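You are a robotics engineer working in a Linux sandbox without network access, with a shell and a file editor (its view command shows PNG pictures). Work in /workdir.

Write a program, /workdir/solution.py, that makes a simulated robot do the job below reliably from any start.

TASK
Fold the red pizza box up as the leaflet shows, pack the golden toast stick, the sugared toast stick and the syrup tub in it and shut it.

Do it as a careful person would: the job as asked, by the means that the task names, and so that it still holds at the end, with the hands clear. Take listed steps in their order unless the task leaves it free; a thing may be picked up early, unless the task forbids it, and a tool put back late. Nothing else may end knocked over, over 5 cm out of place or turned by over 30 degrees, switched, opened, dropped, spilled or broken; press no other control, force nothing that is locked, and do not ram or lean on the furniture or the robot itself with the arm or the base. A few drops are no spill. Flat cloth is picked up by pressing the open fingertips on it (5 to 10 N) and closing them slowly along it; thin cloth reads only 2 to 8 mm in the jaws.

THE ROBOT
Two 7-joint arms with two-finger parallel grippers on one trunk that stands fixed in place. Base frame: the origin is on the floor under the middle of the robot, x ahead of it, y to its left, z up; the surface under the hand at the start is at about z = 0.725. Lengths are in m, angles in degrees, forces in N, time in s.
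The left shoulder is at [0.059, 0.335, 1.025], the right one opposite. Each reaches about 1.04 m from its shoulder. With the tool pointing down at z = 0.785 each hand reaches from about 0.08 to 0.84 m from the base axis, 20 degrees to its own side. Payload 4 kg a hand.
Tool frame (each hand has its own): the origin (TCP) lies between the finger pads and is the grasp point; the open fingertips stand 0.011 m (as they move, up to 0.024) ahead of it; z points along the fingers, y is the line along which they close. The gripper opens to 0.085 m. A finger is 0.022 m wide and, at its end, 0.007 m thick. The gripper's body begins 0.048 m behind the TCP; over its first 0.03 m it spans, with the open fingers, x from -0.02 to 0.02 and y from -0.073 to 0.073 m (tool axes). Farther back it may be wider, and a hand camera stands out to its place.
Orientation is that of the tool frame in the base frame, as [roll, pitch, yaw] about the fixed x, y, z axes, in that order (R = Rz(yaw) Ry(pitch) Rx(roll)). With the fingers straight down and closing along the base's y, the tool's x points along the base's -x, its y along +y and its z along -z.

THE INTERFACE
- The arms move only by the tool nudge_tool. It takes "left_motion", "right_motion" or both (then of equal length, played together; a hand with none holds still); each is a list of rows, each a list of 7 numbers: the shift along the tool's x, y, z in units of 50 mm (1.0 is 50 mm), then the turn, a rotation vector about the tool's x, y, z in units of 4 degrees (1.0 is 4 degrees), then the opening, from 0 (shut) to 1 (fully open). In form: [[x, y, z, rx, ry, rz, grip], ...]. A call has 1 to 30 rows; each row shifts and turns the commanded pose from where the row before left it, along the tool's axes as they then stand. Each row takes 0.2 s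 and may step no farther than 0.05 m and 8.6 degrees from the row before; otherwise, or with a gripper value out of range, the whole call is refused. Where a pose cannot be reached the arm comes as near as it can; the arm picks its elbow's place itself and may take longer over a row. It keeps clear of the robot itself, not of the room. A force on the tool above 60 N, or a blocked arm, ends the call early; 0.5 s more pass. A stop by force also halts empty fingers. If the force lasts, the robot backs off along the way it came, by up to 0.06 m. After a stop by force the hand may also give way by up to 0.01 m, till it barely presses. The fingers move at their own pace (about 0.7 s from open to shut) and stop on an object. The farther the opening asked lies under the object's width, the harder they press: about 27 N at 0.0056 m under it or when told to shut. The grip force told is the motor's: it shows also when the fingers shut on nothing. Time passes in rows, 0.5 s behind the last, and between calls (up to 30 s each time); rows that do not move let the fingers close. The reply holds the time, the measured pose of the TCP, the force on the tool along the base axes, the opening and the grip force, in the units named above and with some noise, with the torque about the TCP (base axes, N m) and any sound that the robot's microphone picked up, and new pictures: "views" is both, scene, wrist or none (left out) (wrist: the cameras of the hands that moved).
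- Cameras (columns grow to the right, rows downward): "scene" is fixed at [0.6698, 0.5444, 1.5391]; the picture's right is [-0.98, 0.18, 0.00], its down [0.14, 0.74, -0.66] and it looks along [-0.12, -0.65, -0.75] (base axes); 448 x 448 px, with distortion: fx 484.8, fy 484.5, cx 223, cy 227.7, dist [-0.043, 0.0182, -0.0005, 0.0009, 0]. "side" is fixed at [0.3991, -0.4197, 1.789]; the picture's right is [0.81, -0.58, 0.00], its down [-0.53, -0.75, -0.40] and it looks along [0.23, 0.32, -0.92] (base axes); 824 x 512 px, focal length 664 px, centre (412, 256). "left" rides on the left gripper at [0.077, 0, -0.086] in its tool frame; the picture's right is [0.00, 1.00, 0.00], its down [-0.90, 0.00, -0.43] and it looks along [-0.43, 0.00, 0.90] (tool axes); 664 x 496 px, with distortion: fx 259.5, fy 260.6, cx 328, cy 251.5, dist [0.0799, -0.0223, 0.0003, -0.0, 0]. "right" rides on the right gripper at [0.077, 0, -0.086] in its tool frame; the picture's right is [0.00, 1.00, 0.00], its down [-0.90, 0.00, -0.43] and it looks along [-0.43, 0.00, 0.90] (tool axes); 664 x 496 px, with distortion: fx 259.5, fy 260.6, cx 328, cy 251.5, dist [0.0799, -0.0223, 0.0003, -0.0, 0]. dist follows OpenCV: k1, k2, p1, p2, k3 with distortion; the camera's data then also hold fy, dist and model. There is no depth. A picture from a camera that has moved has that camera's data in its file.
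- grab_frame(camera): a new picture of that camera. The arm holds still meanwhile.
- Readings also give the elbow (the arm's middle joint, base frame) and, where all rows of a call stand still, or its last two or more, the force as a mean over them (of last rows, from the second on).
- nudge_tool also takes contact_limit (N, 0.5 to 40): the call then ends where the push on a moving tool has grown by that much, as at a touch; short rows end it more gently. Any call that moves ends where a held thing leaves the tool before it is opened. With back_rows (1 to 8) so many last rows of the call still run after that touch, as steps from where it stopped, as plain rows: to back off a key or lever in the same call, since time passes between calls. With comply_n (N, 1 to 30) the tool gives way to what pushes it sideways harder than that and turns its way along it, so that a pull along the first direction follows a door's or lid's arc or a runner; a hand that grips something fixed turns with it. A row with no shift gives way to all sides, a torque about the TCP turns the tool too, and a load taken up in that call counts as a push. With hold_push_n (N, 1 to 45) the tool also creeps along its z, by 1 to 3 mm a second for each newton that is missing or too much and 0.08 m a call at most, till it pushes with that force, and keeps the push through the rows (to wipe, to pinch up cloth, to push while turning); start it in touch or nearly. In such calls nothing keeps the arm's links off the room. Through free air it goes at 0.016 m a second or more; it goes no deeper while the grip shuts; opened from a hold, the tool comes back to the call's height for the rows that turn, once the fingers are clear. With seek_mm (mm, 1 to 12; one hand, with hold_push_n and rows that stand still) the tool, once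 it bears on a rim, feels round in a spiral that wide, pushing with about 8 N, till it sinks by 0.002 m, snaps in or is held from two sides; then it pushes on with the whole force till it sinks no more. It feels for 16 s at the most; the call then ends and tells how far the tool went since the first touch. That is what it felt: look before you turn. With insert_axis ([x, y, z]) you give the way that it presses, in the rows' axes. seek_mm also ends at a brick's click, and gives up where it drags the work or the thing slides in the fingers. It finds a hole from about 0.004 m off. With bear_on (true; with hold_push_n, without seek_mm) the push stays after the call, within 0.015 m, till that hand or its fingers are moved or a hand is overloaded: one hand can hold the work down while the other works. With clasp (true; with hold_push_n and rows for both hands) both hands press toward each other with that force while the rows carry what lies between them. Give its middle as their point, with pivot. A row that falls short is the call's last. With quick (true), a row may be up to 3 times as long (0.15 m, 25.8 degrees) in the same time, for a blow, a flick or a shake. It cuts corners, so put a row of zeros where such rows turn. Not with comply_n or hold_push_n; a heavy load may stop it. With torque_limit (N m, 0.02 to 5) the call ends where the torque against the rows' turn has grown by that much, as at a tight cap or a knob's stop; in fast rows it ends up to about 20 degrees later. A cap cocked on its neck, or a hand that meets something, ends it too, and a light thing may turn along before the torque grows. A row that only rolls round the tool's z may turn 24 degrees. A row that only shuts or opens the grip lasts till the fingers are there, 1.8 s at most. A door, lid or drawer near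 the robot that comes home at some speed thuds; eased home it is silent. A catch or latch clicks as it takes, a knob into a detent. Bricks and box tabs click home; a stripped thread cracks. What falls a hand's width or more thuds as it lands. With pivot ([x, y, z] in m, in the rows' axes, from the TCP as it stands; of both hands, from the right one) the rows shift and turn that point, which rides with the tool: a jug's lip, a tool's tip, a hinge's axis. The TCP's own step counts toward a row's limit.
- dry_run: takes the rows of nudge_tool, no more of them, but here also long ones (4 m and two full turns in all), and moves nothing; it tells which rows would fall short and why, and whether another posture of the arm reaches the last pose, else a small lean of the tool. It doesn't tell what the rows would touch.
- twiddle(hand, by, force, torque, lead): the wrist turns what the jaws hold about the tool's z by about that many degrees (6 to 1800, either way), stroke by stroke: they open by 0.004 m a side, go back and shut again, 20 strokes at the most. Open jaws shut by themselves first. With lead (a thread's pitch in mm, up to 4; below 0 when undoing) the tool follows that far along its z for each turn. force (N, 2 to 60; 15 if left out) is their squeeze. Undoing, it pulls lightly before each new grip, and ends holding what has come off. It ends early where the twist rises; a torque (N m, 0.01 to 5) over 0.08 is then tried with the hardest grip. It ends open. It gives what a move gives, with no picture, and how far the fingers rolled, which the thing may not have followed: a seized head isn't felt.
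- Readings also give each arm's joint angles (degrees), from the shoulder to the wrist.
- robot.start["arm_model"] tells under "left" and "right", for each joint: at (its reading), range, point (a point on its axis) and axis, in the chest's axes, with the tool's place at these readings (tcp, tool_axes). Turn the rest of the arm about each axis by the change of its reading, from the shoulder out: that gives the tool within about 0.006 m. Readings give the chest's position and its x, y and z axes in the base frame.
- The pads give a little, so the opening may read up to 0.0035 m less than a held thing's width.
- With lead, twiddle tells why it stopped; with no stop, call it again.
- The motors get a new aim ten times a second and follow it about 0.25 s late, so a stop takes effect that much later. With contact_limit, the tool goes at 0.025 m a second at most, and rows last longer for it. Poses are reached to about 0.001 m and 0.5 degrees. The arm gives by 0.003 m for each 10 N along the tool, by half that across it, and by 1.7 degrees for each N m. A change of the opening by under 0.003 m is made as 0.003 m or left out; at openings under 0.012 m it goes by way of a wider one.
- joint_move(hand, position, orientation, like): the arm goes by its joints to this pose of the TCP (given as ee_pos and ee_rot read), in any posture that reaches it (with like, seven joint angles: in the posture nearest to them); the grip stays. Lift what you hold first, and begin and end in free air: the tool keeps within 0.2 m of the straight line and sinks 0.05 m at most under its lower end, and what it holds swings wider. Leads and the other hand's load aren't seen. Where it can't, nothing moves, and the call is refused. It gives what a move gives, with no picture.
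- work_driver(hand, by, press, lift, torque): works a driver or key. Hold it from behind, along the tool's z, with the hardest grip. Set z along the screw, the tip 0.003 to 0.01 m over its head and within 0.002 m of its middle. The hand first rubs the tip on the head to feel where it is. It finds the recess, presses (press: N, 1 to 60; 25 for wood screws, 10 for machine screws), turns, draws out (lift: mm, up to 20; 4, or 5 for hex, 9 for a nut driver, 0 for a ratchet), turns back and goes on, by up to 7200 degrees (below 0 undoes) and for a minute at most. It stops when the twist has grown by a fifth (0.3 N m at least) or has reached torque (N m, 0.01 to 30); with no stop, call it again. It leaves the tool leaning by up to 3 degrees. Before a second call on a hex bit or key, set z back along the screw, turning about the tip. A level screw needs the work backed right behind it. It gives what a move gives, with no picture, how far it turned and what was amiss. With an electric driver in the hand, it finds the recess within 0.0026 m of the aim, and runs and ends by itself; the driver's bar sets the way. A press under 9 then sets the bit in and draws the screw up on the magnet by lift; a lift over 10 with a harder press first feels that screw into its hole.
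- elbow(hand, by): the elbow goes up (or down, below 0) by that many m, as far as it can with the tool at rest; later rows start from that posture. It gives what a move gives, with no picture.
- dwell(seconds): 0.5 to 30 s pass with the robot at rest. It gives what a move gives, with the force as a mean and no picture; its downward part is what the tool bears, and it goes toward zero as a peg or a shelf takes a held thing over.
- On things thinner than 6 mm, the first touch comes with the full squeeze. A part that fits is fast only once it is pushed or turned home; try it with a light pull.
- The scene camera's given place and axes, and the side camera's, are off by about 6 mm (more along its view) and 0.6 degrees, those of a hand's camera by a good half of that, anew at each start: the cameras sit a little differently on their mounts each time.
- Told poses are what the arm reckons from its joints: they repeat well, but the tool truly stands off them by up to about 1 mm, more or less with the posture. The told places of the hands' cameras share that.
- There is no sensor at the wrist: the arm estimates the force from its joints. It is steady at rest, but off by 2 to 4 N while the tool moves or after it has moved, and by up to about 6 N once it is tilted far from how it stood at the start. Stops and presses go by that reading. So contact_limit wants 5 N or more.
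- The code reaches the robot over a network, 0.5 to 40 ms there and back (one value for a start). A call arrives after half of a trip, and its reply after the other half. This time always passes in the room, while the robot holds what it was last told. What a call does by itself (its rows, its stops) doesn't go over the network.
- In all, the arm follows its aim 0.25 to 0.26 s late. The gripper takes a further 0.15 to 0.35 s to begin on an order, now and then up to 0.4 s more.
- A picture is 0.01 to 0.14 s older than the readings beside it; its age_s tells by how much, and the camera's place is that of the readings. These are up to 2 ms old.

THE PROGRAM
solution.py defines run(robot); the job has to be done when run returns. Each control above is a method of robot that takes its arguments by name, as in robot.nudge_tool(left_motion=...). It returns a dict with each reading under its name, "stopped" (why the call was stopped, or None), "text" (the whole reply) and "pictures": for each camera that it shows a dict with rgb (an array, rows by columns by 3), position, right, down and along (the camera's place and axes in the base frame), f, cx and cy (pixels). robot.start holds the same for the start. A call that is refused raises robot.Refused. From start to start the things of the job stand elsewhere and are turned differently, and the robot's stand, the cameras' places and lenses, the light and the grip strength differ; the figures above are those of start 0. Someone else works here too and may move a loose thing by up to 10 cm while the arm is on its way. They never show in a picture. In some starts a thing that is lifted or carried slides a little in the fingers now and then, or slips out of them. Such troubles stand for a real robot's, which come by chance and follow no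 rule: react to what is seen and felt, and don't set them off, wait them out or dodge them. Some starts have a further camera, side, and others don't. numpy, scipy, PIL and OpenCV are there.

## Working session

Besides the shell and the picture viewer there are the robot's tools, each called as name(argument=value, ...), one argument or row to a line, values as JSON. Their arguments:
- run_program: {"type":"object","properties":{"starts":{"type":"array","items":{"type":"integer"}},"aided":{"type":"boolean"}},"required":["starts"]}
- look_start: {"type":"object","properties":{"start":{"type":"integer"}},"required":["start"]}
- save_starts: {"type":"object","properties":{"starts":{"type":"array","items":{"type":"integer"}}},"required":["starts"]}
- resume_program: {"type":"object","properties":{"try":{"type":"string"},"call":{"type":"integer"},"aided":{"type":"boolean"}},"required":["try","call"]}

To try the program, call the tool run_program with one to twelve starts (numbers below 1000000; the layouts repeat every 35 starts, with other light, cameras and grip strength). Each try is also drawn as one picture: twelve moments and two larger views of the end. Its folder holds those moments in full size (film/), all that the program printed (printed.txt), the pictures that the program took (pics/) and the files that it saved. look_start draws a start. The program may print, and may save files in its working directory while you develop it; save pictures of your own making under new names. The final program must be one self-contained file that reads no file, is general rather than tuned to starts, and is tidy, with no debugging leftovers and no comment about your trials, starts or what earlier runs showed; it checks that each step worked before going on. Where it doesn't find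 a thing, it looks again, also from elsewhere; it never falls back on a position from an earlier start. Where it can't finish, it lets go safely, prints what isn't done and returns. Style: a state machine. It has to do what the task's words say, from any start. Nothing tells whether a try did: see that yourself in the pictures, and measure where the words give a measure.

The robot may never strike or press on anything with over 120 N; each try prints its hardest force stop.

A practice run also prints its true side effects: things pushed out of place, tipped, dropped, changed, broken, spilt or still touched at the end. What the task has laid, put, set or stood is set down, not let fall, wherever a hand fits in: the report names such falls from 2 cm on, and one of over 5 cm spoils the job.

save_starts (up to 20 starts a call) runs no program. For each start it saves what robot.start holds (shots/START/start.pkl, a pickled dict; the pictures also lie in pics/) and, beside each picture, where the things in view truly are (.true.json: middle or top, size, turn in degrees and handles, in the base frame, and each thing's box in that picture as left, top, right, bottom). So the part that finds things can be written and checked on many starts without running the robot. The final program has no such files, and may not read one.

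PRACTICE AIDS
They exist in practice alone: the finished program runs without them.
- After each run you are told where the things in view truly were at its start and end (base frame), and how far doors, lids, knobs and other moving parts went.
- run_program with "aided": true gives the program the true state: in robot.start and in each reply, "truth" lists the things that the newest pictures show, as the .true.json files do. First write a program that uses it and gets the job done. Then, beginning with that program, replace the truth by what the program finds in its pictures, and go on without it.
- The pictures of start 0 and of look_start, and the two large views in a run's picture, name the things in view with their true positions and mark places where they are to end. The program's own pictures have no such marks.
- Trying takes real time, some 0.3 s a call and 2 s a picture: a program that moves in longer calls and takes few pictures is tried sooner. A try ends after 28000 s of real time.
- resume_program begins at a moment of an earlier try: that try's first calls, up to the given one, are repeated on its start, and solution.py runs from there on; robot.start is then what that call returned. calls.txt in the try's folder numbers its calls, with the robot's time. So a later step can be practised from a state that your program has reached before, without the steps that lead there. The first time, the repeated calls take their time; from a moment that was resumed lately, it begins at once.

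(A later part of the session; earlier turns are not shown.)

```bash
cd /workdir; ls; wc -l src/*.py; cat src/e_job.py
```

```text
dev
pics
runs
shots
solution.py
src
start0
tmp
tools_list.py
  112 src/a_geom.py
  303 src/b_card.py
   89 src/c_food.py
  143 src/d_arms.py
  554 src/e_job.py
 1201 total
# ---------------------------------------------------------------- the job

BLANK_MIDDLE = 68
WORK_X, TURNING_X, WORK_YAW = 505, 465, 180
SLIP = 1.2  # fingers that drag flat card travel about this much farther than it does
PRY_HOLD = 30  # newtons with which the card is pinned while a panel is pried up
SIDE_PANELS = ('left side', 'right side')
FRONT_PANELS = ('front wall', 'inner wall')
LID_PANELS = ('back wall', 'lid', 'flap')


def at_edge(hinge, r, z, lean=0):
    """Shut fingers with their inner side `r` out from a crease; `hinge` lies on the crease with x pointing out."""
    return hinge.pose((r, 0, z), 0, lean, 0, at=(-11, 0))


class Job:
    """A state machine. Each state looks at how things stand, mends or does one thing, and returns the next state."""

    def __init__(self, robot):
        self.arms, self.card, self.food = Arms(robot), Card(600, -150, 0), order_of_food()
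        self.slate = self.turning_place = self.work_place = self.held = None
        self.attempts = Counter()
        self.state = self.survey

    def run(self):
        while self.state:
            try:
                self.state = self.state()
            except Snag as snag:
                print(f'{self.state.__name__}: {snag}')
                self.attempt('getting past snags', 12)
                self.let_go()

    def attempt(self, what, limit=4):
        self.attempts[what] += 1
        if self.attempts[what] > limit:
            raise Trouble(f'{what} failed {limit} times')
        return self.attempts[what]

    def let_go(self):
        """Set down what is held, open the hands and draw them clear."""
        for step in (self.put_back, self.arms.release, self.arms.withdraw, self.arms.home):
            try:
                step()
            except Snag as snag:
                print(f'letting go: {snag}')

    def undone(self):
        left = [f'packing the {food.name}' for food in self.food if not food.packed] + ['shutting the box']
        return ['folding the box'] * (self.state not in (self.pack, self.shut)) + left

    # ------------------------------------------------------------ looking

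    def sight(self, hand, folds=()):
        """Fit the box to a new picture from this hand; if it isn't where it was, seek it round about."""
        card, view = self.card, self.arms.view(hand)
        before = dict(card.state)
        if card.measure(view, folds):
            return view
        card.state.update(before)
        card.search([view], card.frame.origin, 160, range(0, 360, 4))
        if card.measure(view, folds):
            return view
        card.state.update(before)
        return None

    def look(self, hand, folds=()):
        view = self.sight(hand, folds)
        if not view:
            raise Snag('the box is not to be made out')
        return view

    def inspect(self, y, folds=(), height=170):
        """Look down on the box with the right hand, from other places too if need be."""
        spot = self.card.frame.out((0, y, height - TABLE))
        for *shift, camera in ((-45, 0, 0, 0), (0, -60, 60, -90), (-30, 40, 130, 0), (30, 0, 130, 180)):
            self.arms.station(right=ROOM.pose(spot + shift, camera, width=OPEN))
            if view := self.sight('right', folds):
                return view
        raise Trouble('the box is not to be found')

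    def get_set(self, hand, **poses):
        """Hover at poses that are functions of the box's frame, and see with `hand` that the box is still there."""
        before = self.card.frame
        self.arms.station(**{name: pose(before) for name, pose in poses.items()})
        self.look(hand)
        now = self.card.frame
        if np.linalg.norm(now.origin - before.origin) > 12 or abs(wrap(now.yaw - before.yaw)) > 5:
            raise Snag('the box has been moved')
        self.card.put(before)
        return before

    # ------------------------------------------------------------ placing the box

    def clear_of_slate(self, radius, limit):
        """The farthest y up to `limit` at which a disc on the line of work stays clear of the slate."""
        def distance(y):
            return np.linalg.norm(np.maximum(np.abs(self.slate.into((WORK_X, y, 0))[:2]) - SLATE_HALVES, 0))

        y = -400
        while y < limit and distance(y + 5) > radius:
            y += 5
        return y

    def slide(self):
        """Press the right hand's fingertips on the flat blank and drag it to where it has room to turn."""
        self.attempt('sliding the blank', 8)
        arms = self.arms

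        def on_card(frame, z):
            return frame.pose((0, BLANK_MIDDLE - 40, z), -frame.yaw, width=OPEN)

        here = self.get_set('right', right=lambda frame: on_card(frame, 130))
        arms.press('right', on_card(here, CARD), 16)
        way = self.turning_place - here.out((0, BLANK_MIDDLE, 0))
        way *= min(1, 180 / np.linalg.norm(way))
        arms.move('right', [arms.aim['right'].but(SLIP * way)], step=8)
        self.card.put(Frame(*(here.origin + way)[:2], here.yaw))

    def haul(self, s):
        """Pinch the standing side `s` with the right hand, turn the box clear of the slate and take it to work."""
        self.attempt('placing the box', 8)
        arms, goal, yaw = self.arms, self.work_place, self.card.frame.yaw
        swing = wrap(goal.yaw - yaw)
        camera = min((90, -90), key=lambda c: abs(wrap(yaw + c + swing / 2 - MIDDLE_BEARING['right'])))

        def astride(frame, z, width):
            return frame.pose((79 * s, 15, z), camera, width=width)

        here = self.get_set('right', right=lambda frame: astride(frame, 130, 50))
        frames = [Frame(*self.turning_place[:2], yaw + part).sub(0, -BLANK_MIDDLE, 0)
                  for part in np.linspace(0, swing, 12) if abs(swing) > 25]
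        arms.move('right', [astride(here, 25, 50)] + [astride(here, 25, 0)] * 4, step=30)
        arms.move('right', [astride(frame, 26, 0) for frame in frames + [goal]], step=25, spin=5)
        arms.move('right', [astride(goal, 25, 40)] * 4 + [astride(goal, 100, 40)])
        self.card.put(goal)

    def ready(self, y, folds=(), height=170):
        """Inspect the box, and first bring it to the place for the next step if it lies elsewhere."""
        while True:
            view, here, goal = self.inspect(y, folds, height), self.card.frame, self.work_place
            standing = [s for s, name in SIDES.items() if self.card.state[f'{name} side'] > 70]
            if not standing and np.linalg.norm(self.turning_place - here.out((0, BLANK_MIDDLE, 0))) > 50:
                self.slide()
            elif standing and (np.linalg.norm(here.origin - goal.origin) > 25 or abs(wrap(here.yaw - goal.yaw)) > 7):
                self.haul(standing[0])
            else:
                return view

    # ------------------------------------------------------------ folding

    def pin(self, hand, spot, force, pusher):
        """Pin the card with `hand` at (x, y, camera, lean, toward), the other hand hovering at `pusher`."""
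        x, y, camera, lean, toward = spot

        def above(frame, z=100):
            return frame.pose((x, y, z), camera, lean, toward)

        frame = self.get_set(OTHER[hand], **{hand: above, OTHER[hand]: pusher})
        self.arms.press(hand, above(frame, CARD + 9 * sind(lean)), force)

    def pry(self, hand, hinge, width):
        """Push on a flat panel's edge and lift it by friction, while the pinning hand leans against the push."""
        arms, other, outward = self.arms, OTHER[hand], hinge.R[:, 0]
        lookout, rest = arms.aim[hand], arms.aim[other]
        arms.move(hand, [at_edge(hinge, width + 7, z) for z in (70, 30, 8, 4, 1, -1.5)])
        brace = rest.but(outward * np.clip(0.75 * (9 + arms.force(other) @ outward), 0, 12))
        r, z = width - 9, -1
        for _ in range(4):
            z += 0.3 * np.clip(arms.force(hand)[2] - 6, 0, 8)
            brace = arms.bearing_down(other, brace, PRY_HOLD - 2)
            arms.go(**{hand: [at_edge(hinge, r, z)], other: [brace]}, step=5)
            push = arms.force(hand) @ outward
            if push > 14 and arms.force(hand)[2] < 10 and arms.force(other)[2] > 20:
                break
            r = max(width - 24, r - 0.8 * max(0, 16 - push))
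        shift = hinge.into(arms.measured(hand).tip((-11, 0)))[0] + 2 - width
        hinge, r = hinge.sub(shift, 0, 0), r - shift
        arms.move(hand, [at_edge(hinge, r * cosd(a), r * sind(a)) for a in np.linspace(0, 58, 10)])
        arms.go(**{hand: [at_edge(hinge, width + 9, r * sind(58) - 4)], other: [rest]}, step=10)
        arms.move(hand, [at_edge(hinge, width + 9, 70), lookout])

    def overfold(self, hinge, width, angle):
        """Get the right hand's fingers behind a lifted panel, fold it over to this angle and hold it there a while."""
        def arc(a):
            if a <= 90:
                return at_edge(hinge, (width - 5) * cosd(a) + 1.5 * sind(a), width * sind(a) - 13)
            r = width - 13
            return at_edge(hinge, r * cosd(a) + 1.5 * sind(a), 1.5 + r * sind(a) - 1.5 * cosd(a),
                           np.interp(a, (100, 150), (0, 8)))

        arms = self.arms
        arms.move('right', [at_edge(hinge, width + r, z) for r, z in ((6, 70), (6, 25), (5, 3), (-3, 3))], step=20)
        arms.move('right', [arc(a) for a in np.linspace(20, angle, 14)] + [arc(angle)] * 25)
        arms.move('right', [arc(a) for a in np.linspace(angle, 85, 5)]
                  + [at_edge(hinge, 12, width - 12), at_edge(hinge, 14, 80)])

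    def crease(self, panel, crease, width, angle, spot, expected):
        """Crease one flat panel with the right hand, the left one pinning the card beside it."""
        self.attempt(f'folding the {panel}')
        self.pin('left', spot, PRY_HOLD, lambda frame: at_edge(frame.sub(*crease), 20, 110))
        if self.card.state[panel] < 16:
            self.look('right')
            self.pry('right', self.card.frame.sub(*crease), width)
        self.look('right', [panel])
        if self.card.state[panel] > 5:
            self.overfold(self.card.frame.sub(*crease), width, angle)
            self.card.state[panel] = expected

    def tuck_ear(self, hand, s, t):
        """Swing the ear on side `s` at end `t` round its upright crease, far past square."""
        frame = self.card.frame
        lean = 12 * (hand == 'left' and s < 0)

        def at(x, y, z):
            return frame.pose((x * s, y * t, z), 180, lean, -70)

        def behind(e, z=14, r=42):
            face = heading(e)
            clearance = 1.5 + 11 * abs(face[0]) + 6.5 * abs(face[1])
            return at(*((79, 78.5, 0) + r * heading(e + 90) + clearance * face)[:2], z)

        self.arms.move(hand, [at(118, 80, 85), at(118, 80, 14), behind(-45, r=35), behind(-30, r=35)]
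                       + [behind(e) for e in range(-15, 156, 10)] + [behind(155)] * 17)
        self.arms.move(hand, [behind(e) for e in range(155, 59, -15)] + [behind(60), behind(60, 85)])
        if t < 0:
            self.arms.move(hand, [at(120, 60, 85), at(120, 60, 35)])
            self.arms.move(hand, [at(x, 60, 35) for x in (105, 95, 88, 82, 100)] + [at(105, 60, 85)], step=20)

    # ------------------------------------------------------------ the states

    def survey(self):
        """Find the flat blank and the slate."""
        arms, card = self.arms, self.card
        tries = self.attempt('finding the blank and the slate', 5)
        if tries > 1:
            x = (480, 380, 560, 480)[tries - 2]
            arms.station(ROOM.pose((x, 200, 300), 180, width=OPEN), ROOM.pose((x, -200, 300), 180, width=OPEN))
        views = [arms.view(camera) for camera in ('right', 'left', 'scene')]
        self.slate = find_slate(views)
        arms.home()
        if card.search(views, (600, -150), 250, range(0, 360, 4)) < 1 or not self.slate:
            return self.survey
        card.fit(views[:2])
        y = self.clear_of_slate(310, -210)
        self.turning_place, self.work_place = ROOM.out((TURNING_X, y, 0)), Frame(WORK_X, y + BLANK_MIDDLE, WORK_YAW)
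        return self.calibrate

    def calibrate(self):
        """Learn from four views of the flat blank how the hand cameras sit on their mounts."""
        arms, card, views = self.arms, self.card, []
        spot = card.frame.out((0, 35, 170 - TABLE))
        for hand, x, y, camera in (('right', -45, 0, 0), ('right', 45, 0, 180), ('left', -45, 30, 0), ('left', 20, 50, 200)):
            arms.station(**{hand: ROOM.pose(spot + (x, y, 0), camera, width=OPEN)})
            views.append(arms.view(hand))
        card.fit(views, mounts=[arms.mounts[hand] for hand in HANDS], reaches=(26, 20, 14, 9, 6, 4, 3, 2, 2))
        if all(found > 4 * missed for found, missed in map(card.agreement, views)):
            return self.fold_sides
        for mount in arms.mounts.values():
            mount[:] = 0
        return self.survey

    def fold_sides(self):
        """The side that faces the right arm comes first, since the box is turned by it."""
        self.ready(0, SIDE_PANELS)
        yaw = self.card.frame.yaw
        for s in sorted(SIDES, key=lambda s: abs(wrap(yaw + 90 - 90 * s + 50))):
            panel, outward = f'{SIDES[s]} side', wrap(yaw + 90 - 90 * s, -50)
            if self.card.state[panel] < 76:
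                away = np.clip(90, outward + 90, outward + 270) - yaw
                self.crease(panel, (76.5 * s, 5, 90 - 90 * s), 51, 152, (-38 * s, -10, away, 30, away), 82)
                return self.fold_sides
        return self.fold_ears

    def fold_ears(self):
        ears = {(s, t): f'{SIDES[s]} {ENDS[t]} ear' for t in (1, -1) for s in (1, -1)}
        self.ready(0, [*ears.values(), *SIDE_PANELS])
        for t, hand, spot in ((1, 'right', (0, -30, -90, 30, -90)), (-1, 'left', (0, 35, 90, 20, 90))):
            sides = [s for s in (1, -1) if self.card.state[ears[s, t]] < 70]
            if sides:
                self.attempt(f'folding the {ENDS[t]} ears')
                self.pin(OTHER[hand], spot, 18, lambda frame: frame.pose((45, 122 * t, 110), 180))
                for s in sides:
                    self.tuck_ear(hand, s, t)
                    self.card.state[ears[s, t]] = 88
                return self.fold_ears
        return self.raise_front

    def raise_front(self):
        """Lift the front wall's far edge and push the wall upright; it springs back half-way."""
        arms, card = self.arms, self.card
        self.ready(-70, FRONT_PANELS)
        if card.state['front wall'] > 26:
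            return self.roll_front
        self.attempt('raising the front wall')
        self.pin('right', (0, 30, 90, 20, 90), PRY_HOLD, lambda frame: at_edge(frame.sub(0, -137, -90), -20, 130))
        if 2 * card.state['front wall'] + card.state['inner wall'] < 16:
            self.look('left')
            self.pry('left', card.frame.sub(0, -137, -90), 51)
        self.look('left', FRONT_PANELS)
        hinge = card.frame.sub(0, -81.5, -90)

        def arc(a):
            return at_edge(hinge, np.interp(a, (10, 70, 105), (99, 98, 90)) * cosd(a),
                           np.interp(a, (10, 70, 105), (104, 102, 100)) * sind(a) - 12)

        arms.move('left', [at_edge(hinge, r, z) for r, z in ((114, 110), (114, 25), (113, 3), (103, 3))], step=25)
        arms.move('left', [arc(a) for a in np.arange(7.5, 106, 7.5)])
        arms.move('left', [arc(90), arc(75), at_edge(hinge, 70, 90), at_edge(hinge, 75, 130)])
        card.state.update({'front wall': 38, 'inner wall': 22})
        return self.roll_front

    def roll_front(self):
        """Roll the inner wall down over the ears, pinch it to the front wall and press till both tabs click home."""
        arms, card = self.arms, self.card
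        self.ready(-70, FRONT_PANELS)
        if card.state['front wall'] <= 26:
            return self.raise_front
        self.attempt('latching the front wall')

        def inner_finger(frame, y, z, lean=20, width=66, outward=0):
            return frame.pose((42, y, z), 0, np.hypot(lean, outward), bearing((outward, -lean)), width, (0, -width / 2))

        def on_inner_wall(wall, roll):
            angles, lengths = np.array([wall, wall + roll / 4, wall + roll]), np.array([51.5, 7, 36])
            return (-81.5 - lengths @ cosd(angles) - 1.5 * sind(angles[2]),
                    1.5 + lengths @ sind(angles) - 1.5 * cosd(angles[2]))

        self.pin('right', (0, 30, 90, 20, 90), 22, lambda frame: inner_finger(frame, -185, 130))
        frame = card.frame
        rolled = ((45, 35), (60, 35), (75, 35), (88, 40), (90, 55), (90, 70), (90, 85))
        arms.move('left', [inner_finger(frame, -185, 72)] + [inner_finger(frame, *on_inner_wall(*a)) for a in rolled])
        for y, z, lean, outer in ((-45, 59, 20, -99), (-45, 58, 20, -91), (-45, 51, 18, -86), (-48, 41, 15, -86),
                                  (-53, 32, 11, -86), (-59, 25, 6, -86), (-66, 20, 2, -85)):
            arms.move('left', [inner_finger(frame, y, z, lean, (y - outer) / cosd(lean), max(0, 15 - lean / 1.2))] * 2)
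            if arms.force('left')[2] > 26:
                raise Snag('the inner wall has caught on the ears')
        self.latch(frame)
        if arms.clicks >= 2:
            card.state.update({'front wall': 89, 'wall top': 88, 'inner wall': 92},
                              **{name: 89 for name in PANELS if 'side' in name or 'front ear' in name})
        return self.check_tray

    def latch(self, frame):
        """The right hand bears on the wall's top while the pinching left one draws the inner wall down."""
        arms = self.arms

        def pinch(z, width=0):
            return frame.pose((42, -78, z), 0, 15, 0, width)

        def on_top(z, y=-76):
            return frame.pose((-52, y, z), 90, 22, 160)

        arms.move('left', [pinch(17)] * 6)
        if not 3 < arms.opening('left') < 20:
            raise Snag('the pinch has not closed on the front wall')
        arms.move('right', [arms.aim['right'].above(70), on_top(80, 0), on_top(80), on_top(66)], step=30)
        z = 46
        arms.move('right', [on_top(z)], step=4)
        for force in (34, 40, 45):
            if arms.clicks < 2:
                z = max(22, z - 0.5 * max(0, force - arms.force('right')[2]))
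                arms.move('right', [on_top(z)], step=4)
            for poses in ([pinch(k) for k in (13, 9, 5, 1, -3)], [pinch(17, 14)] * 3, [pinch(17)] * 3):
                if arms.clicks < 2:
                    arms.move('left', poses)
        slack = arms.measured('left')
        arms.move('left', [slack] + [slack.but(width=34)] * 3)
        arms.go(left=[arms.aim['left'].above(100)], right=[on_top(70), on_top(100, 30)])

    def check_tray(self):
        self.inspect(-20, ['front wall'] if self.arms.clicks >= 2 else FRONT_PANELS[::-1])
        if self.arms.clicks < 2 or abs(self.card.state['front wall'] - 90) > 10:
            return self.roll_front
        self.work_place = Frame(WORK_X, self.clear_of_slate(125, -60), WORK_YAW)
        return self.crease_lid

    def crease_lid(self):
        """Crease the lid's flap and wings while it lies flat, so that they can be tucked in later."""
        self.ready(200, ('flap', 'left wing', 'right wing'))
        if self.card.state['flap'] < 42:
            self.crease('flap', (0, 286, 90), 42, 100, (0, 170, 180, 30, -75), 55)
            return self.crease_lid
        for s, name in SIDES.items():
            if self.card.state[f'{name} wing'] < 88:
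                spot = (-36 * s, 192, 90 + 90 * s, 33, -77.5 - 12.5 * s)
                self.crease(f'{name} wing', (71.5 * s, 205, 90 - 90 * s), 43.5, 168, spot, 95)
                return self.crease_lid
        return self.raise_back

    def raise_back(self):
        """Take the lid by a wing and stand the back wall upright; it springs back to a slope."""
        arms, card = self.arms, self.card
        self.ready(150, LID_PANELS, 230)
        slope = card.state['back wall']
        if slope > 22:
            return self.pack
        self.attempt('raising the back wall')

        def on_wing(frame, a, width=0, up=0):
            tip = (-70, 81.5 + 142 * cosd(a) - 20 * sind(a), 1.5 + 142 * sind(a) + 20 * cosd(a) + up)
            return frame.pose(tip, 90, a / 3.2, -90, width)

        self.pin('left', (-5, 22, 0, 29, -45), 28, lambda frame: on_wing(frame, slope, 34, 90))
        frame = card.frame
        arms.move('right', [on_wing(frame, slope, 34)] + [on_wing(frame, slope)] * 4)
        arms.move('right', [on_wing(frame, a) for a in [*np.linspace(slope, 92, 16)] + [92] * 22], step=25)
        arms.move('right', [on_wing(frame, a) for a in (80, 70, 60, 50, 44)] + [on_wing(frame, 44, 34)] * 4
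                  + [on_wing(frame, 44, 34, 110)])
        card.state['back wall'] = 33
        return self.raise_back

    def pack(self):
        """Lay the next thing in its berth, and see that it is there."""
        food = next((food for food in self.food if not food.packed), None)
        if not food:
            return self.shut
        self.attempt(f'packing the {food.name}', 6)
        self.spot(food)
        if not self.in_berth(food):
            self.pick(food)
            self.lay(food)
        self.arms.station(left=self.card.frame.pose((0, -40, 130), 90, width=OPEN))
        food.packed = food.find(self.look('left'), self.card.frame, (66, 66), CLEAR) and self.in_berth(food)
        return self.pack

    def shut(self):
        """Push the lid over from behind; the left hand steadies the tray and then steers the flap in."""
        arms, card = self.arms, self.card
        self.inspect(100 * cosd(card.state['back wall']), LID_PANELS, 240)
        wall, lid, flap = (card.state[panel] for panel in LID_PANELS)
        if wall > 78 and wall + lid > 173 and flap > 35:
            return None
        self.attempt('shutting the lid')
        frame = card.frame
        flap_root, flap_end = frame.into(card.locate(np.array(['flap'] * 2), np.array([(0, 286, 0.), (0, 328, 0.)])))
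        rear = max(flap_root[1], flap_end[1], 100) + 24
        slope = bearing(flap_root[1:] - (81.5, 0))

        def pusher(y, z, lean):
            return frame.pose((0, y, z), 180, lean, 90, OPEN, (0, -46))

        def steerer(y, z, lean=0):
            return frame.pose((0, y, z), -90, lean, -90, at=(-11, 0))

        def behind(a):
            lean = np.interp(a, (45, 90), (8, 32))
            u = max(a, 90 - lean)
            return pusher(86.5 + 207 * cosd(a) - 22 * cosd(u), 207 * sind(a) - 22 * sind(u), lean)

        def on_lid(e, r, lean=32):
            return pusher(81.5 - r * cosd(e) + np.interp(e, (30, 90), (2, 8)) * sind(e),
                          53 + r * sind(e) + 2 * cosd(e), lean)

        arms.station(steerer(-95, 110, 35), pusher(rear, 240, 8))
        arms.go(left=[steerer(-95, 42, 35), steerer(-84, 42, 35)], right=[pusher(rear, flap_root[2] - 30, 8)], step=30)
        arms.move('right', [behind(a) for a in np.linspace(min(slope - 4, 85), 92, 9)], step=25)
        arms.move('right', [on_lid(e, r) for e, r in ((85, 100), (75, 72), (62, 66), (50, 67), (42, 68), (34, 69),
                                                      (27, 70), (20, 71))], step=10)
        arms.move('left', [steerer(-115, 45, 35), steerer(-112, 66)], step=25)
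        arms.move('left', [steerer(y, z) for y, z in ((-98, 66), (-90, 62), (-82, 59), (-74, 58), (-68, 58))], step=5)
        arms.move('right', [on_lid(e, 76, 16 + 0.8 * e) for e in (15, 10, 6)], step=3)
        arms.move('left', [steerer(-110, 62)])
        arms.move('right', [on_lid(-1.5, 76, 18)] * 22, step=3)
        arms.move('right', [arms.aim['right'].but(frame.R @ shift) for shift in ((0, 10, 30), (0, 30, 130))], step=15)
        card.state.update({'back wall': 88, 'lid': 92, 'flap': 88})
        return self.shut

    # ------------------------------------------------------------ handling the food

    def in_berth(self, food):
        """Whether the thing lies in the tray where it belongs, clear of the walls."""
        ends = [(side * (food.length - food.width) / 2, 0, 0) for side in (-1, 1)]
        x, y, _ = self.card.frame.into(food.frame.out(ends)).T
        return np.abs(x - food.berth - food.push).max() < 11 and np.abs(y).max() + food.width / 2 < 68

    def grasp(self, food, z, width):
        """The left hand astride the thing, its camera toward the box and its lower fingertip `z` over the floor."""
        yaw = 270 if food.round else wrap(2 * food.frame.yaw, 540) / 2
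        pose = Frame(*food.frame.origin[:2], yaw).pose((0, 0, food.floor + z), 0, width=width)
        pose = self.arms.within_reach('left', pose)
        return pose.but((0, 0, (width / 2 + 7) * abs(pose.R[2, 1]) + 11 * abs(pose.R[2, 0])))

    def spot(self, food):
        """Find the thing with the left hand's camera: where it was last, on the slate, or round about."""
        centre = food.frame or self.slate
        areas = ((centre, (30, 30)), (self.slate, SLATE_HALVES), (centre, (150, 150)), (self.slate, (220, 180)))
        lookouts = ((0, 50, 170, 270), (45, 0, 200, 180), (-45, 0, 260, 360), (0, -60, 260, 270))
        for contrast, (x, y, z, camera) in product((CLEAR, FAINT), lookouts):
            self.arms.station(left=ROOM.pose(centre.origin + (x, y, z - TABLE), camera, width=OPEN))
            view = self.arms.view('left')
            if any(food.find(view, *area, contrast) for area in areas[food.frame is None:]):
                return
        raise Trouble(f'the {food.name} is not to be found')

    def pick(self, food):
        """Look once more from close by, then take the thing with a gentle grip."""
        arms, wide = self.arms, food.width + 14
        arms.move('left', [self.grasp(food, 160, wide), self.grasp(food, 65, wide)])
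        if not food.find(arms.view('left'), food.frame, (14, 14), FAINT):
            raise Snag(f'the {food.name} is not where it was')
        arms.move('left', [self.grasp(food, z, wide) for z in (35, 12, 3, 3)], step=20)
        for width in (food.grip, food.grip - 3.5, food.grip - 7):
            arms.move('left', [self.grasp(food, 3, width)] * 5)
            if arms.squeeze('left') > 2.5:
                self.held = food
                return
        raise Snag(f'the fingers closed on nothing at the {food.name}')

    def carry(self, poses, **options):
        """Move what the left hand holds; if it slips, note where to look for it."""
        try:
            self.arms.move('left', poses, carrying=True, **options)
        finally:
            if self.arms.squeeze('left') < 0.6:
                food, self.held = self.held, None
                food.frame = Frame(*self.arms.measured('left').p[:2], 0)
        if not self.held:
            raise Snag('the food slipped')

    def lay(self, food):
        """Carry the thing low to the tray, lift it over the wall and set it down in its berth."""
        arms, width = self.arms, self.arms.aim['left'].width

        def over(y, z, opening=width, x=food.berth):
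            return self.card.frame.pose((x, y, z), 180 if food.round else 90, width=opening)

        self.carry([self.grasp(food, z, width) for z in (10, 40)], step=20)
        self.carry([over(-150, 48), over(-140, 72), over(0, 72)], step=30, spin=6)
        self.look('left')
        self.carry([over(0, z) for z in (72, 30, 12, 6.5, 6.5)], step=15)
        x, free = food.berth + food.push, food.width + 6
        if food.push:
            self.carry([over(0, 6.5, x=x)], step=5)
        arms.move('left', [over(0, 6.5, free, x)] * 4 + [over(0, 35, free, x), over(0, 100, free, x)], step=25)
        food.frame, food.floor, self.held = self.card.frame.sub(x, 0, 90), CARD, None

    def put_back(self):
        """Return what the left hand holds to where it was taken from."""
        arms, food, self.held = self.arms, self.held, None
        if food:
            poses = [self.grasp(food, z, arms.aim['left'].width) for z in (66, 15, 3, 3)]
            arms.move('left', [arms.aim['left'].above(72)] + poses, step=20)


def run(robot):
    job = Job(robot)
    try:
        job.run()
        print('The box is folded, packed and shut.')
    except (Trouble, robot.Refused) as trouble:
        job.let_go()
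        print(f'Stopped: {trouble}. Not done: {", ".join(job.undone())}.')
```

```bash
cd /workdir; cat src/c_food.py; cat src/d_arms.py
```

```text
# ---------------------------------------------------------------- the food

SLATE = 8.0
SLATE_HALVES = np.array([100, 60])
CLEAR, FAINT = 0.19, 0.09  # how much a thing must stand out from what is round it


def find_slate(views):
    """The slate's frame: a dark, neutral oblong with wood all round it."""
    grid = table_grid((600, 130), 440, 5, TABLE + SLATE)
    evidence = np.zeros(grid.shape[:2], np.float32)
    for view in views:
        pixels = view.project(grid)
        warmth, _, light = np.moveaxis(view.sample(view.against_wood(), pixels), -1, 0)
        slate = (warmth < -0.2) & (light < -0.05) & (light > -1.1)
        wood = (np.abs(warmth) < 0.15) & (light > -0.8)
        evidence += view.shows(pixels) * (slate * 1.0 - wood) / len(views)
    beyond = (np.abs(table_grid((0, 0), 150, 5, 0)[..., :2]) - SLATE_HALVES).max(-1)
    inside, round_it = beyond <= 0, (beyond > 0) & (beyond <= 20)
    template = (inside / inside.sum() - round_it / round_it.sum()).astype(np.float32)
    score, row, column, yaw = best_match(evidence, template, range(0, 180, 5))
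    return Frame(*grid[row, column, :2], yaw) if score > 0.6 else None


class Food:
    """A thing to pack. On slate, wood or red card, a golden one is yellower than what is round it, a pale one lighter."""

    def __init__(self, name, length, width, golden, seen_at, grip, berth, push=0):
        self.name, self.length, self.width, self.golden, self.seen_at = name, length, width, golden, seen_at
        self.grip, self.berth, self.push = grip, berth, push
        self.round = length == width
        self.frame, self.floor, self.packed = None, SLATE, False
        if self.round:
            self.normals = np.array([heading(a) for a in range(0, 360, 30)])
            self.rim = self.normals * width / 2
        else:
            sides = [((x, s * width / 2, 0), (0, s, 0)) for s in (-1, 1) for x in np.linspace(-36, 36, 7)]
            ends = [((s * length / 2, y, 0), (s, 0, 0)) for s in (-1, 1) for y in (-4, 4)]
            self.rim, self.normals = np.array(sides + ends).transpose(1, 0, 2)

    def find(self, view, area, halves, least):
        """Seek the thing in an oblong area: a patch of its shape and hue that stands out all along its rim."""
        warmth, yellowness, light = np.moveaxis(view.against_wood(), -1, 0)
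        tint = yellowness if self.golden else light - (warmth + yellowness) / 3
        hue = yellowness > 0.06 if self.golden else (yellowness < 0.06) & (warmth < 0.05) & (light > -0.5)
        cell = 2
        grid = table_grid((0, 0), max(halves) + self.length / 2 + 12, cell, self.floor + self.seen_at)
        pixels = view.project(area.out(grid))
        outer = cv2.GaussianBlur(np.where(view.shows(pixels), view.sample(tint, pixels), 3), (0, 0), 0.8)
        inner = np.where(view.sample(np.float32(hue), pixels) > 0.3, outer, -3)
        rows, columns = np.nonzero((np.abs(grid[..., :2]) <= halves).all(-1) & (self.round | (inner > -3)))
        found = [(-1, 0, 0, 0)]
        for yaw in ([0] if self.round else range(0, 180, 4)) if len(rows) else ():
            ins, outs = (np.rint((self.rim + gap * self.normals) @ turn((0, 0, yaw)).T / cell).astype(int)
                         for gap in (-6, 8))
            steps = [inner[rows + a[1], columns + a[0]] - outer[rows + b[1], columns + b[0]] for a, b in zip(ins, outs)]
            contrast = np.partition(steps, 1, axis=0)[1]
            best = contrast.argmax()
            found.append((contrast[best], *grid[rows[best], columns[best], :2], yaw))
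        self.contrast, *place = max(found)
        if self.contrast < least:
            return False
        self.frame = area.sub(*place)
        ring = view.project(self.frame.out(self.rim + 11 * self.normals + (0, 0, self.floor)))[None]
        if np.median(view.sample(view.red, ring)) > 0:
            self.floor = CARD
        else:
            self.floor = SLATE if (view.sample(warmth, ring) < -0.25).mean() > 0.25 else 0.0
        self.centre_on(view, tint)
        return True

    def centre_on(self, view, tint):
        """Fit the thing's rim to where its tint falls off."""
        steps = np.arange(-9, 9.1, 0.5)
        lines = self.rim[:, None] + steps[:, None] * self.normals[:, None] + (0, 0, self.floor + self.seen_at)
        rates = np.c_[self.normals[:, :2], np.radians(np.cross(self.rim, self.normals)[:, 2]), np.ones(len(self.rim))]
        for _ in range(3):
            values = view.sample(tint, view.project(self.frame.out(lines)))
            fall = np.maximum(values[:, :-6] - values[:, 6:], 1e-3) ** 4
            self.frame = self.frame.sub(*np.linalg.lstsq(rates, fall @ steps[3:-3] / fall.sum(1), 1e-6)[0][:3])


def order_of_food():
    """The food in packing order, each with its gentle grip and its berth along the box's x."""
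    return [Food('golden toast stick', 94, 27, golden=True, seen_at=12, grip=24, berth=-28),
            Food('sugared toast stick', 94, 27, golden=False, seen_at=17, grip=24, berth=14, push=-19),
            Food('syrup tub', 46, 46, golden=False, seen_at=28, grip=41, berth=37)]


# ---------------------------------------------------------------- the arms

MIDDLE_BEARING = {'left': 330, 'right': 30}  # each wrist turns about 180 degrees to either side of this
HOME_JOINTS = [-10, 25, -35, 90, 15, 70, 0]
OPEN, WRIST, REACH = 85.0, 309, 716


class Arms:
    """Takes the hands through poses, and keeps what they feel, hear and see."""

    def __init__(self, robot):
        self.robot, self.reading, self.clicks = robot, robot.start, 0
        self.aim = {hand: self.measured(hand, OPEN) for hand in HANDS}
        self.shoulder = {hand: 1000 * np.add(robot.start['chest position'], robot.start['arm_model'][hand]['point'][1])
                         for hand in HANDS}
        self.mounts = {camera: np.zeros(6) for camera in (*HANDS, 'scene')}

    def measured(self, hand, width=None):
        R = Rotation.from_euler('xyz', self.reading[f'{hand}_ee_rot'], degrees=True).as_matrix()
        pose = Pose.from_axes(1000 * np.array(self.reading[f'{hand}_ee_pos']), R,
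                              self.aim[hand].width if width is None else width)
        return Pose(pose.p, wrap(pose.bearing, MIDDLE_BEARING[hand]), pose.lean, pose.width)

    def opening(self, hand):
        return 1000 * self.reading[f'{hand}_gripper_width']

    def squeeze(self, hand):
        return self.reading[f'{hand}_finger_force']

    def force(self, hand):
        return np.array(self.reading[f'{hand}_force'])

    def view(self, camera):
        self.go(left=[self.aim['left']])
        return View(camera, self.robot.grab_frame(camera=camera)['pictures'][camera], self.mounts[camera])

    def within_reach(self, hand, pose):
        """The pose, leant about its fingertips toward the shoulder as far as the arm's length asks."""
        axis = heading(bearing(self.shoulder[hand] - pose.p) + 90)
        for extra in range(35):
            leant = Pose(pose.p, wrap(pose.bearing, MIDDLE_BEARING[hand]), pose.lean + extra * axis, pose.width)
            leant = leant.but(pose.tip() - leant.tip())
            if np.linalg.norm(leant.p - WRIST * leant.R[:, 2] - self.shoulder[hand]) < REACH:
                break
        return leant

    def rows_through(self, stations, step, spin):
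        """The pairs of poses, row by row, from the present aim through the stations."""
        path = [[self.aim[hand] for hand in HANDS]]
        for ends in stations:
            pairs = list(zip(path[-1], ends))
            size = max(max(np.linalg.norm(b.p - a.p) / step,
                           np.hypot(np.linalg.norm(b.lean - a.lean), b.bearing - a.bearing) / spin) for a, b in pairs)
            count = max(1, int(np.ceil(size - 1e-6)))
            path += [[a.toward(b, (i + 1) / count) for a, b in pairs] for i in range(count)]
        return path

    def go(self, left=(), right=(), step=45, spin=7.6, carrying=False):
        """Take both hands through their poses together; a hand with none holds still."""
        tracks = [[self.within_reach(hand, pose) for pose in poses] or [self.aim[hand]]
                  for hand, poses in zip(HANDS, (left, right))]
        stations = [[track[min(k, len(track) - 1)] for track in tracks] for k in range(max(map(len, tracks)))]
        halts = 0
        while stations:
            path = self.rows_through(stations, step, spin)
            done = min(30, len(path) - 1)
            self.reading = self.robot.nudge_tool(**{
                f'{hand}_motion': [self.row(a[i], b[i]) for a, b in zip(path[:done], path[1:])]
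                for i, hand in enumerate(HANDS)})
            text, stopped = self.reading['text'], self.reading['stopped']
            self.clicks += text.count('click')
            self.aim, stations = dict(zip(HANDS, path[done])), path[done + 1:]
            if 'out of reach' in text:
                self.aim = {hand: self.measured(hand) for hand in HANDS}
                raise Snag('a pose is out of reach')
            if stopped:
                row = re.search(r'stopped in row (\d+)', text)
                done = min(done, int(row.group(1))) if row else done
                self.aim = {hand: self.measured(hand, pose.width) for hand, pose in zip(HANDS, path[done])}
                stations, halts = path[done:], halts + 1
                if carrying or halts > 4 or 'left the tool' not in stopped:
                    raise Snag(stopped)
            if 'leant on' in text:
                raise Snag('an arm touched something')

    @staticmethod
    def row(a, b):
        twist = Rotation.from_matrix(a.R.T @ b.R).as_rotvec(degrees=True)
        return [float(value) for value in (*(a.R.T @ (b.p - a.p) / 50), *(twist / 4), b.width / OPEN)]

    def move(self, hand, poses, **options):
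        self.go(**{hand: poses}, **options)

    def bearing_down(self, hand, pose, force):
        """The pose, sunk so that the springy arm will bear down with this force, but no more than it may lag."""
        room = 25 - (self.measured(hand).p - pose.p)[2]
        return pose.but((0, 0, -max(0, min(0.6 * (force - self.force(hand)[2]), room))))

    def press(self, hand, pose, force):
        """From a pose that just touches, bear down with about this force."""
        self.move(hand, [pose.but((0, 0, z)) for z in (10, 5, 1, -3, -0.4 * force)])
        if self.force(hand)[2] < force - 3:
            self.move(hand, [self.bearing_down(hand, self.aim[hand], force)])

    def rise(self, height=100):
        self.go(*([pose.but((0, 0, 12 * (pose.tip()[2] < TABLE + 20))), pose.above(height)]
                  for pose in self.aim.values()))

    def release(self):
        """Open whichever hand holds something, where it stands."""
        holding = {hand: 1 < self.opening(hand) and self.squeeze(hand) > 1 for hand in HANDS}
        self.go(*([self.measured(hand, min(OPEN, self.opening(hand) + 14) if holding[hand] else None)] * 4
                  for hand in HANDS))

    def withdraw(self):
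        """Draw each hand back along its fingers, and then away from the other."""
        drawn = [pose.but(-100 * pose.R[:, 2]) for pose in self.aim.values()]
        self.go(*([pose, pose.but((0, y, 0)).above(200)] for pose, y in zip(drawn, (60, -60))))

    def home(self):
        """Give both arms the posture in which their wrists have the most room to turn."""
        self.rise(260)
        for hand, y in zip(HANDS, (230, -230)):
            pose = ROOM.pose((450, y, 260), MIDDLE_BEARING[hand], width=self.aim[hand].width)
            orientation = Rotation.from_matrix(pose.R).as_euler('xyz', degrees=True)
            self.reading = self.robot.joint_move(hand=hand, position=(pose.p / 1000).tolist(),
                                                 orientation=orientation.tolist(), like=HOME_JOINTS)
            self.aim[hand] = self.measured(hand) if self.reading['stopped'] else pose

    def station(self, left=None, right=None):
        """Take the hands up and over to these poses, or out of the way. The left one waits aside while they turn."""
        self.rise()
        right = right or ROOM.pose((330, -420, 260), 0)
        line = max(self.aim['right'].p[1], right.p[1]) + 300

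        def aside(pose):
            return pose if pose.p[1] >= line else pose.but((0, line - pose.p[1], 0)).above(175)

        left = left or aside(ROOM.pose((430, 150, 200), 360, width=self.aim['left'].width))
        self.go(left=[aside(self.aim['left']), aside(left), left, left], right=[self.aim['right'], right])
        self.aim = {hand: pose.but(self.measured(hand).p - pose.p) for hand, pose in self.aim.items()}
```

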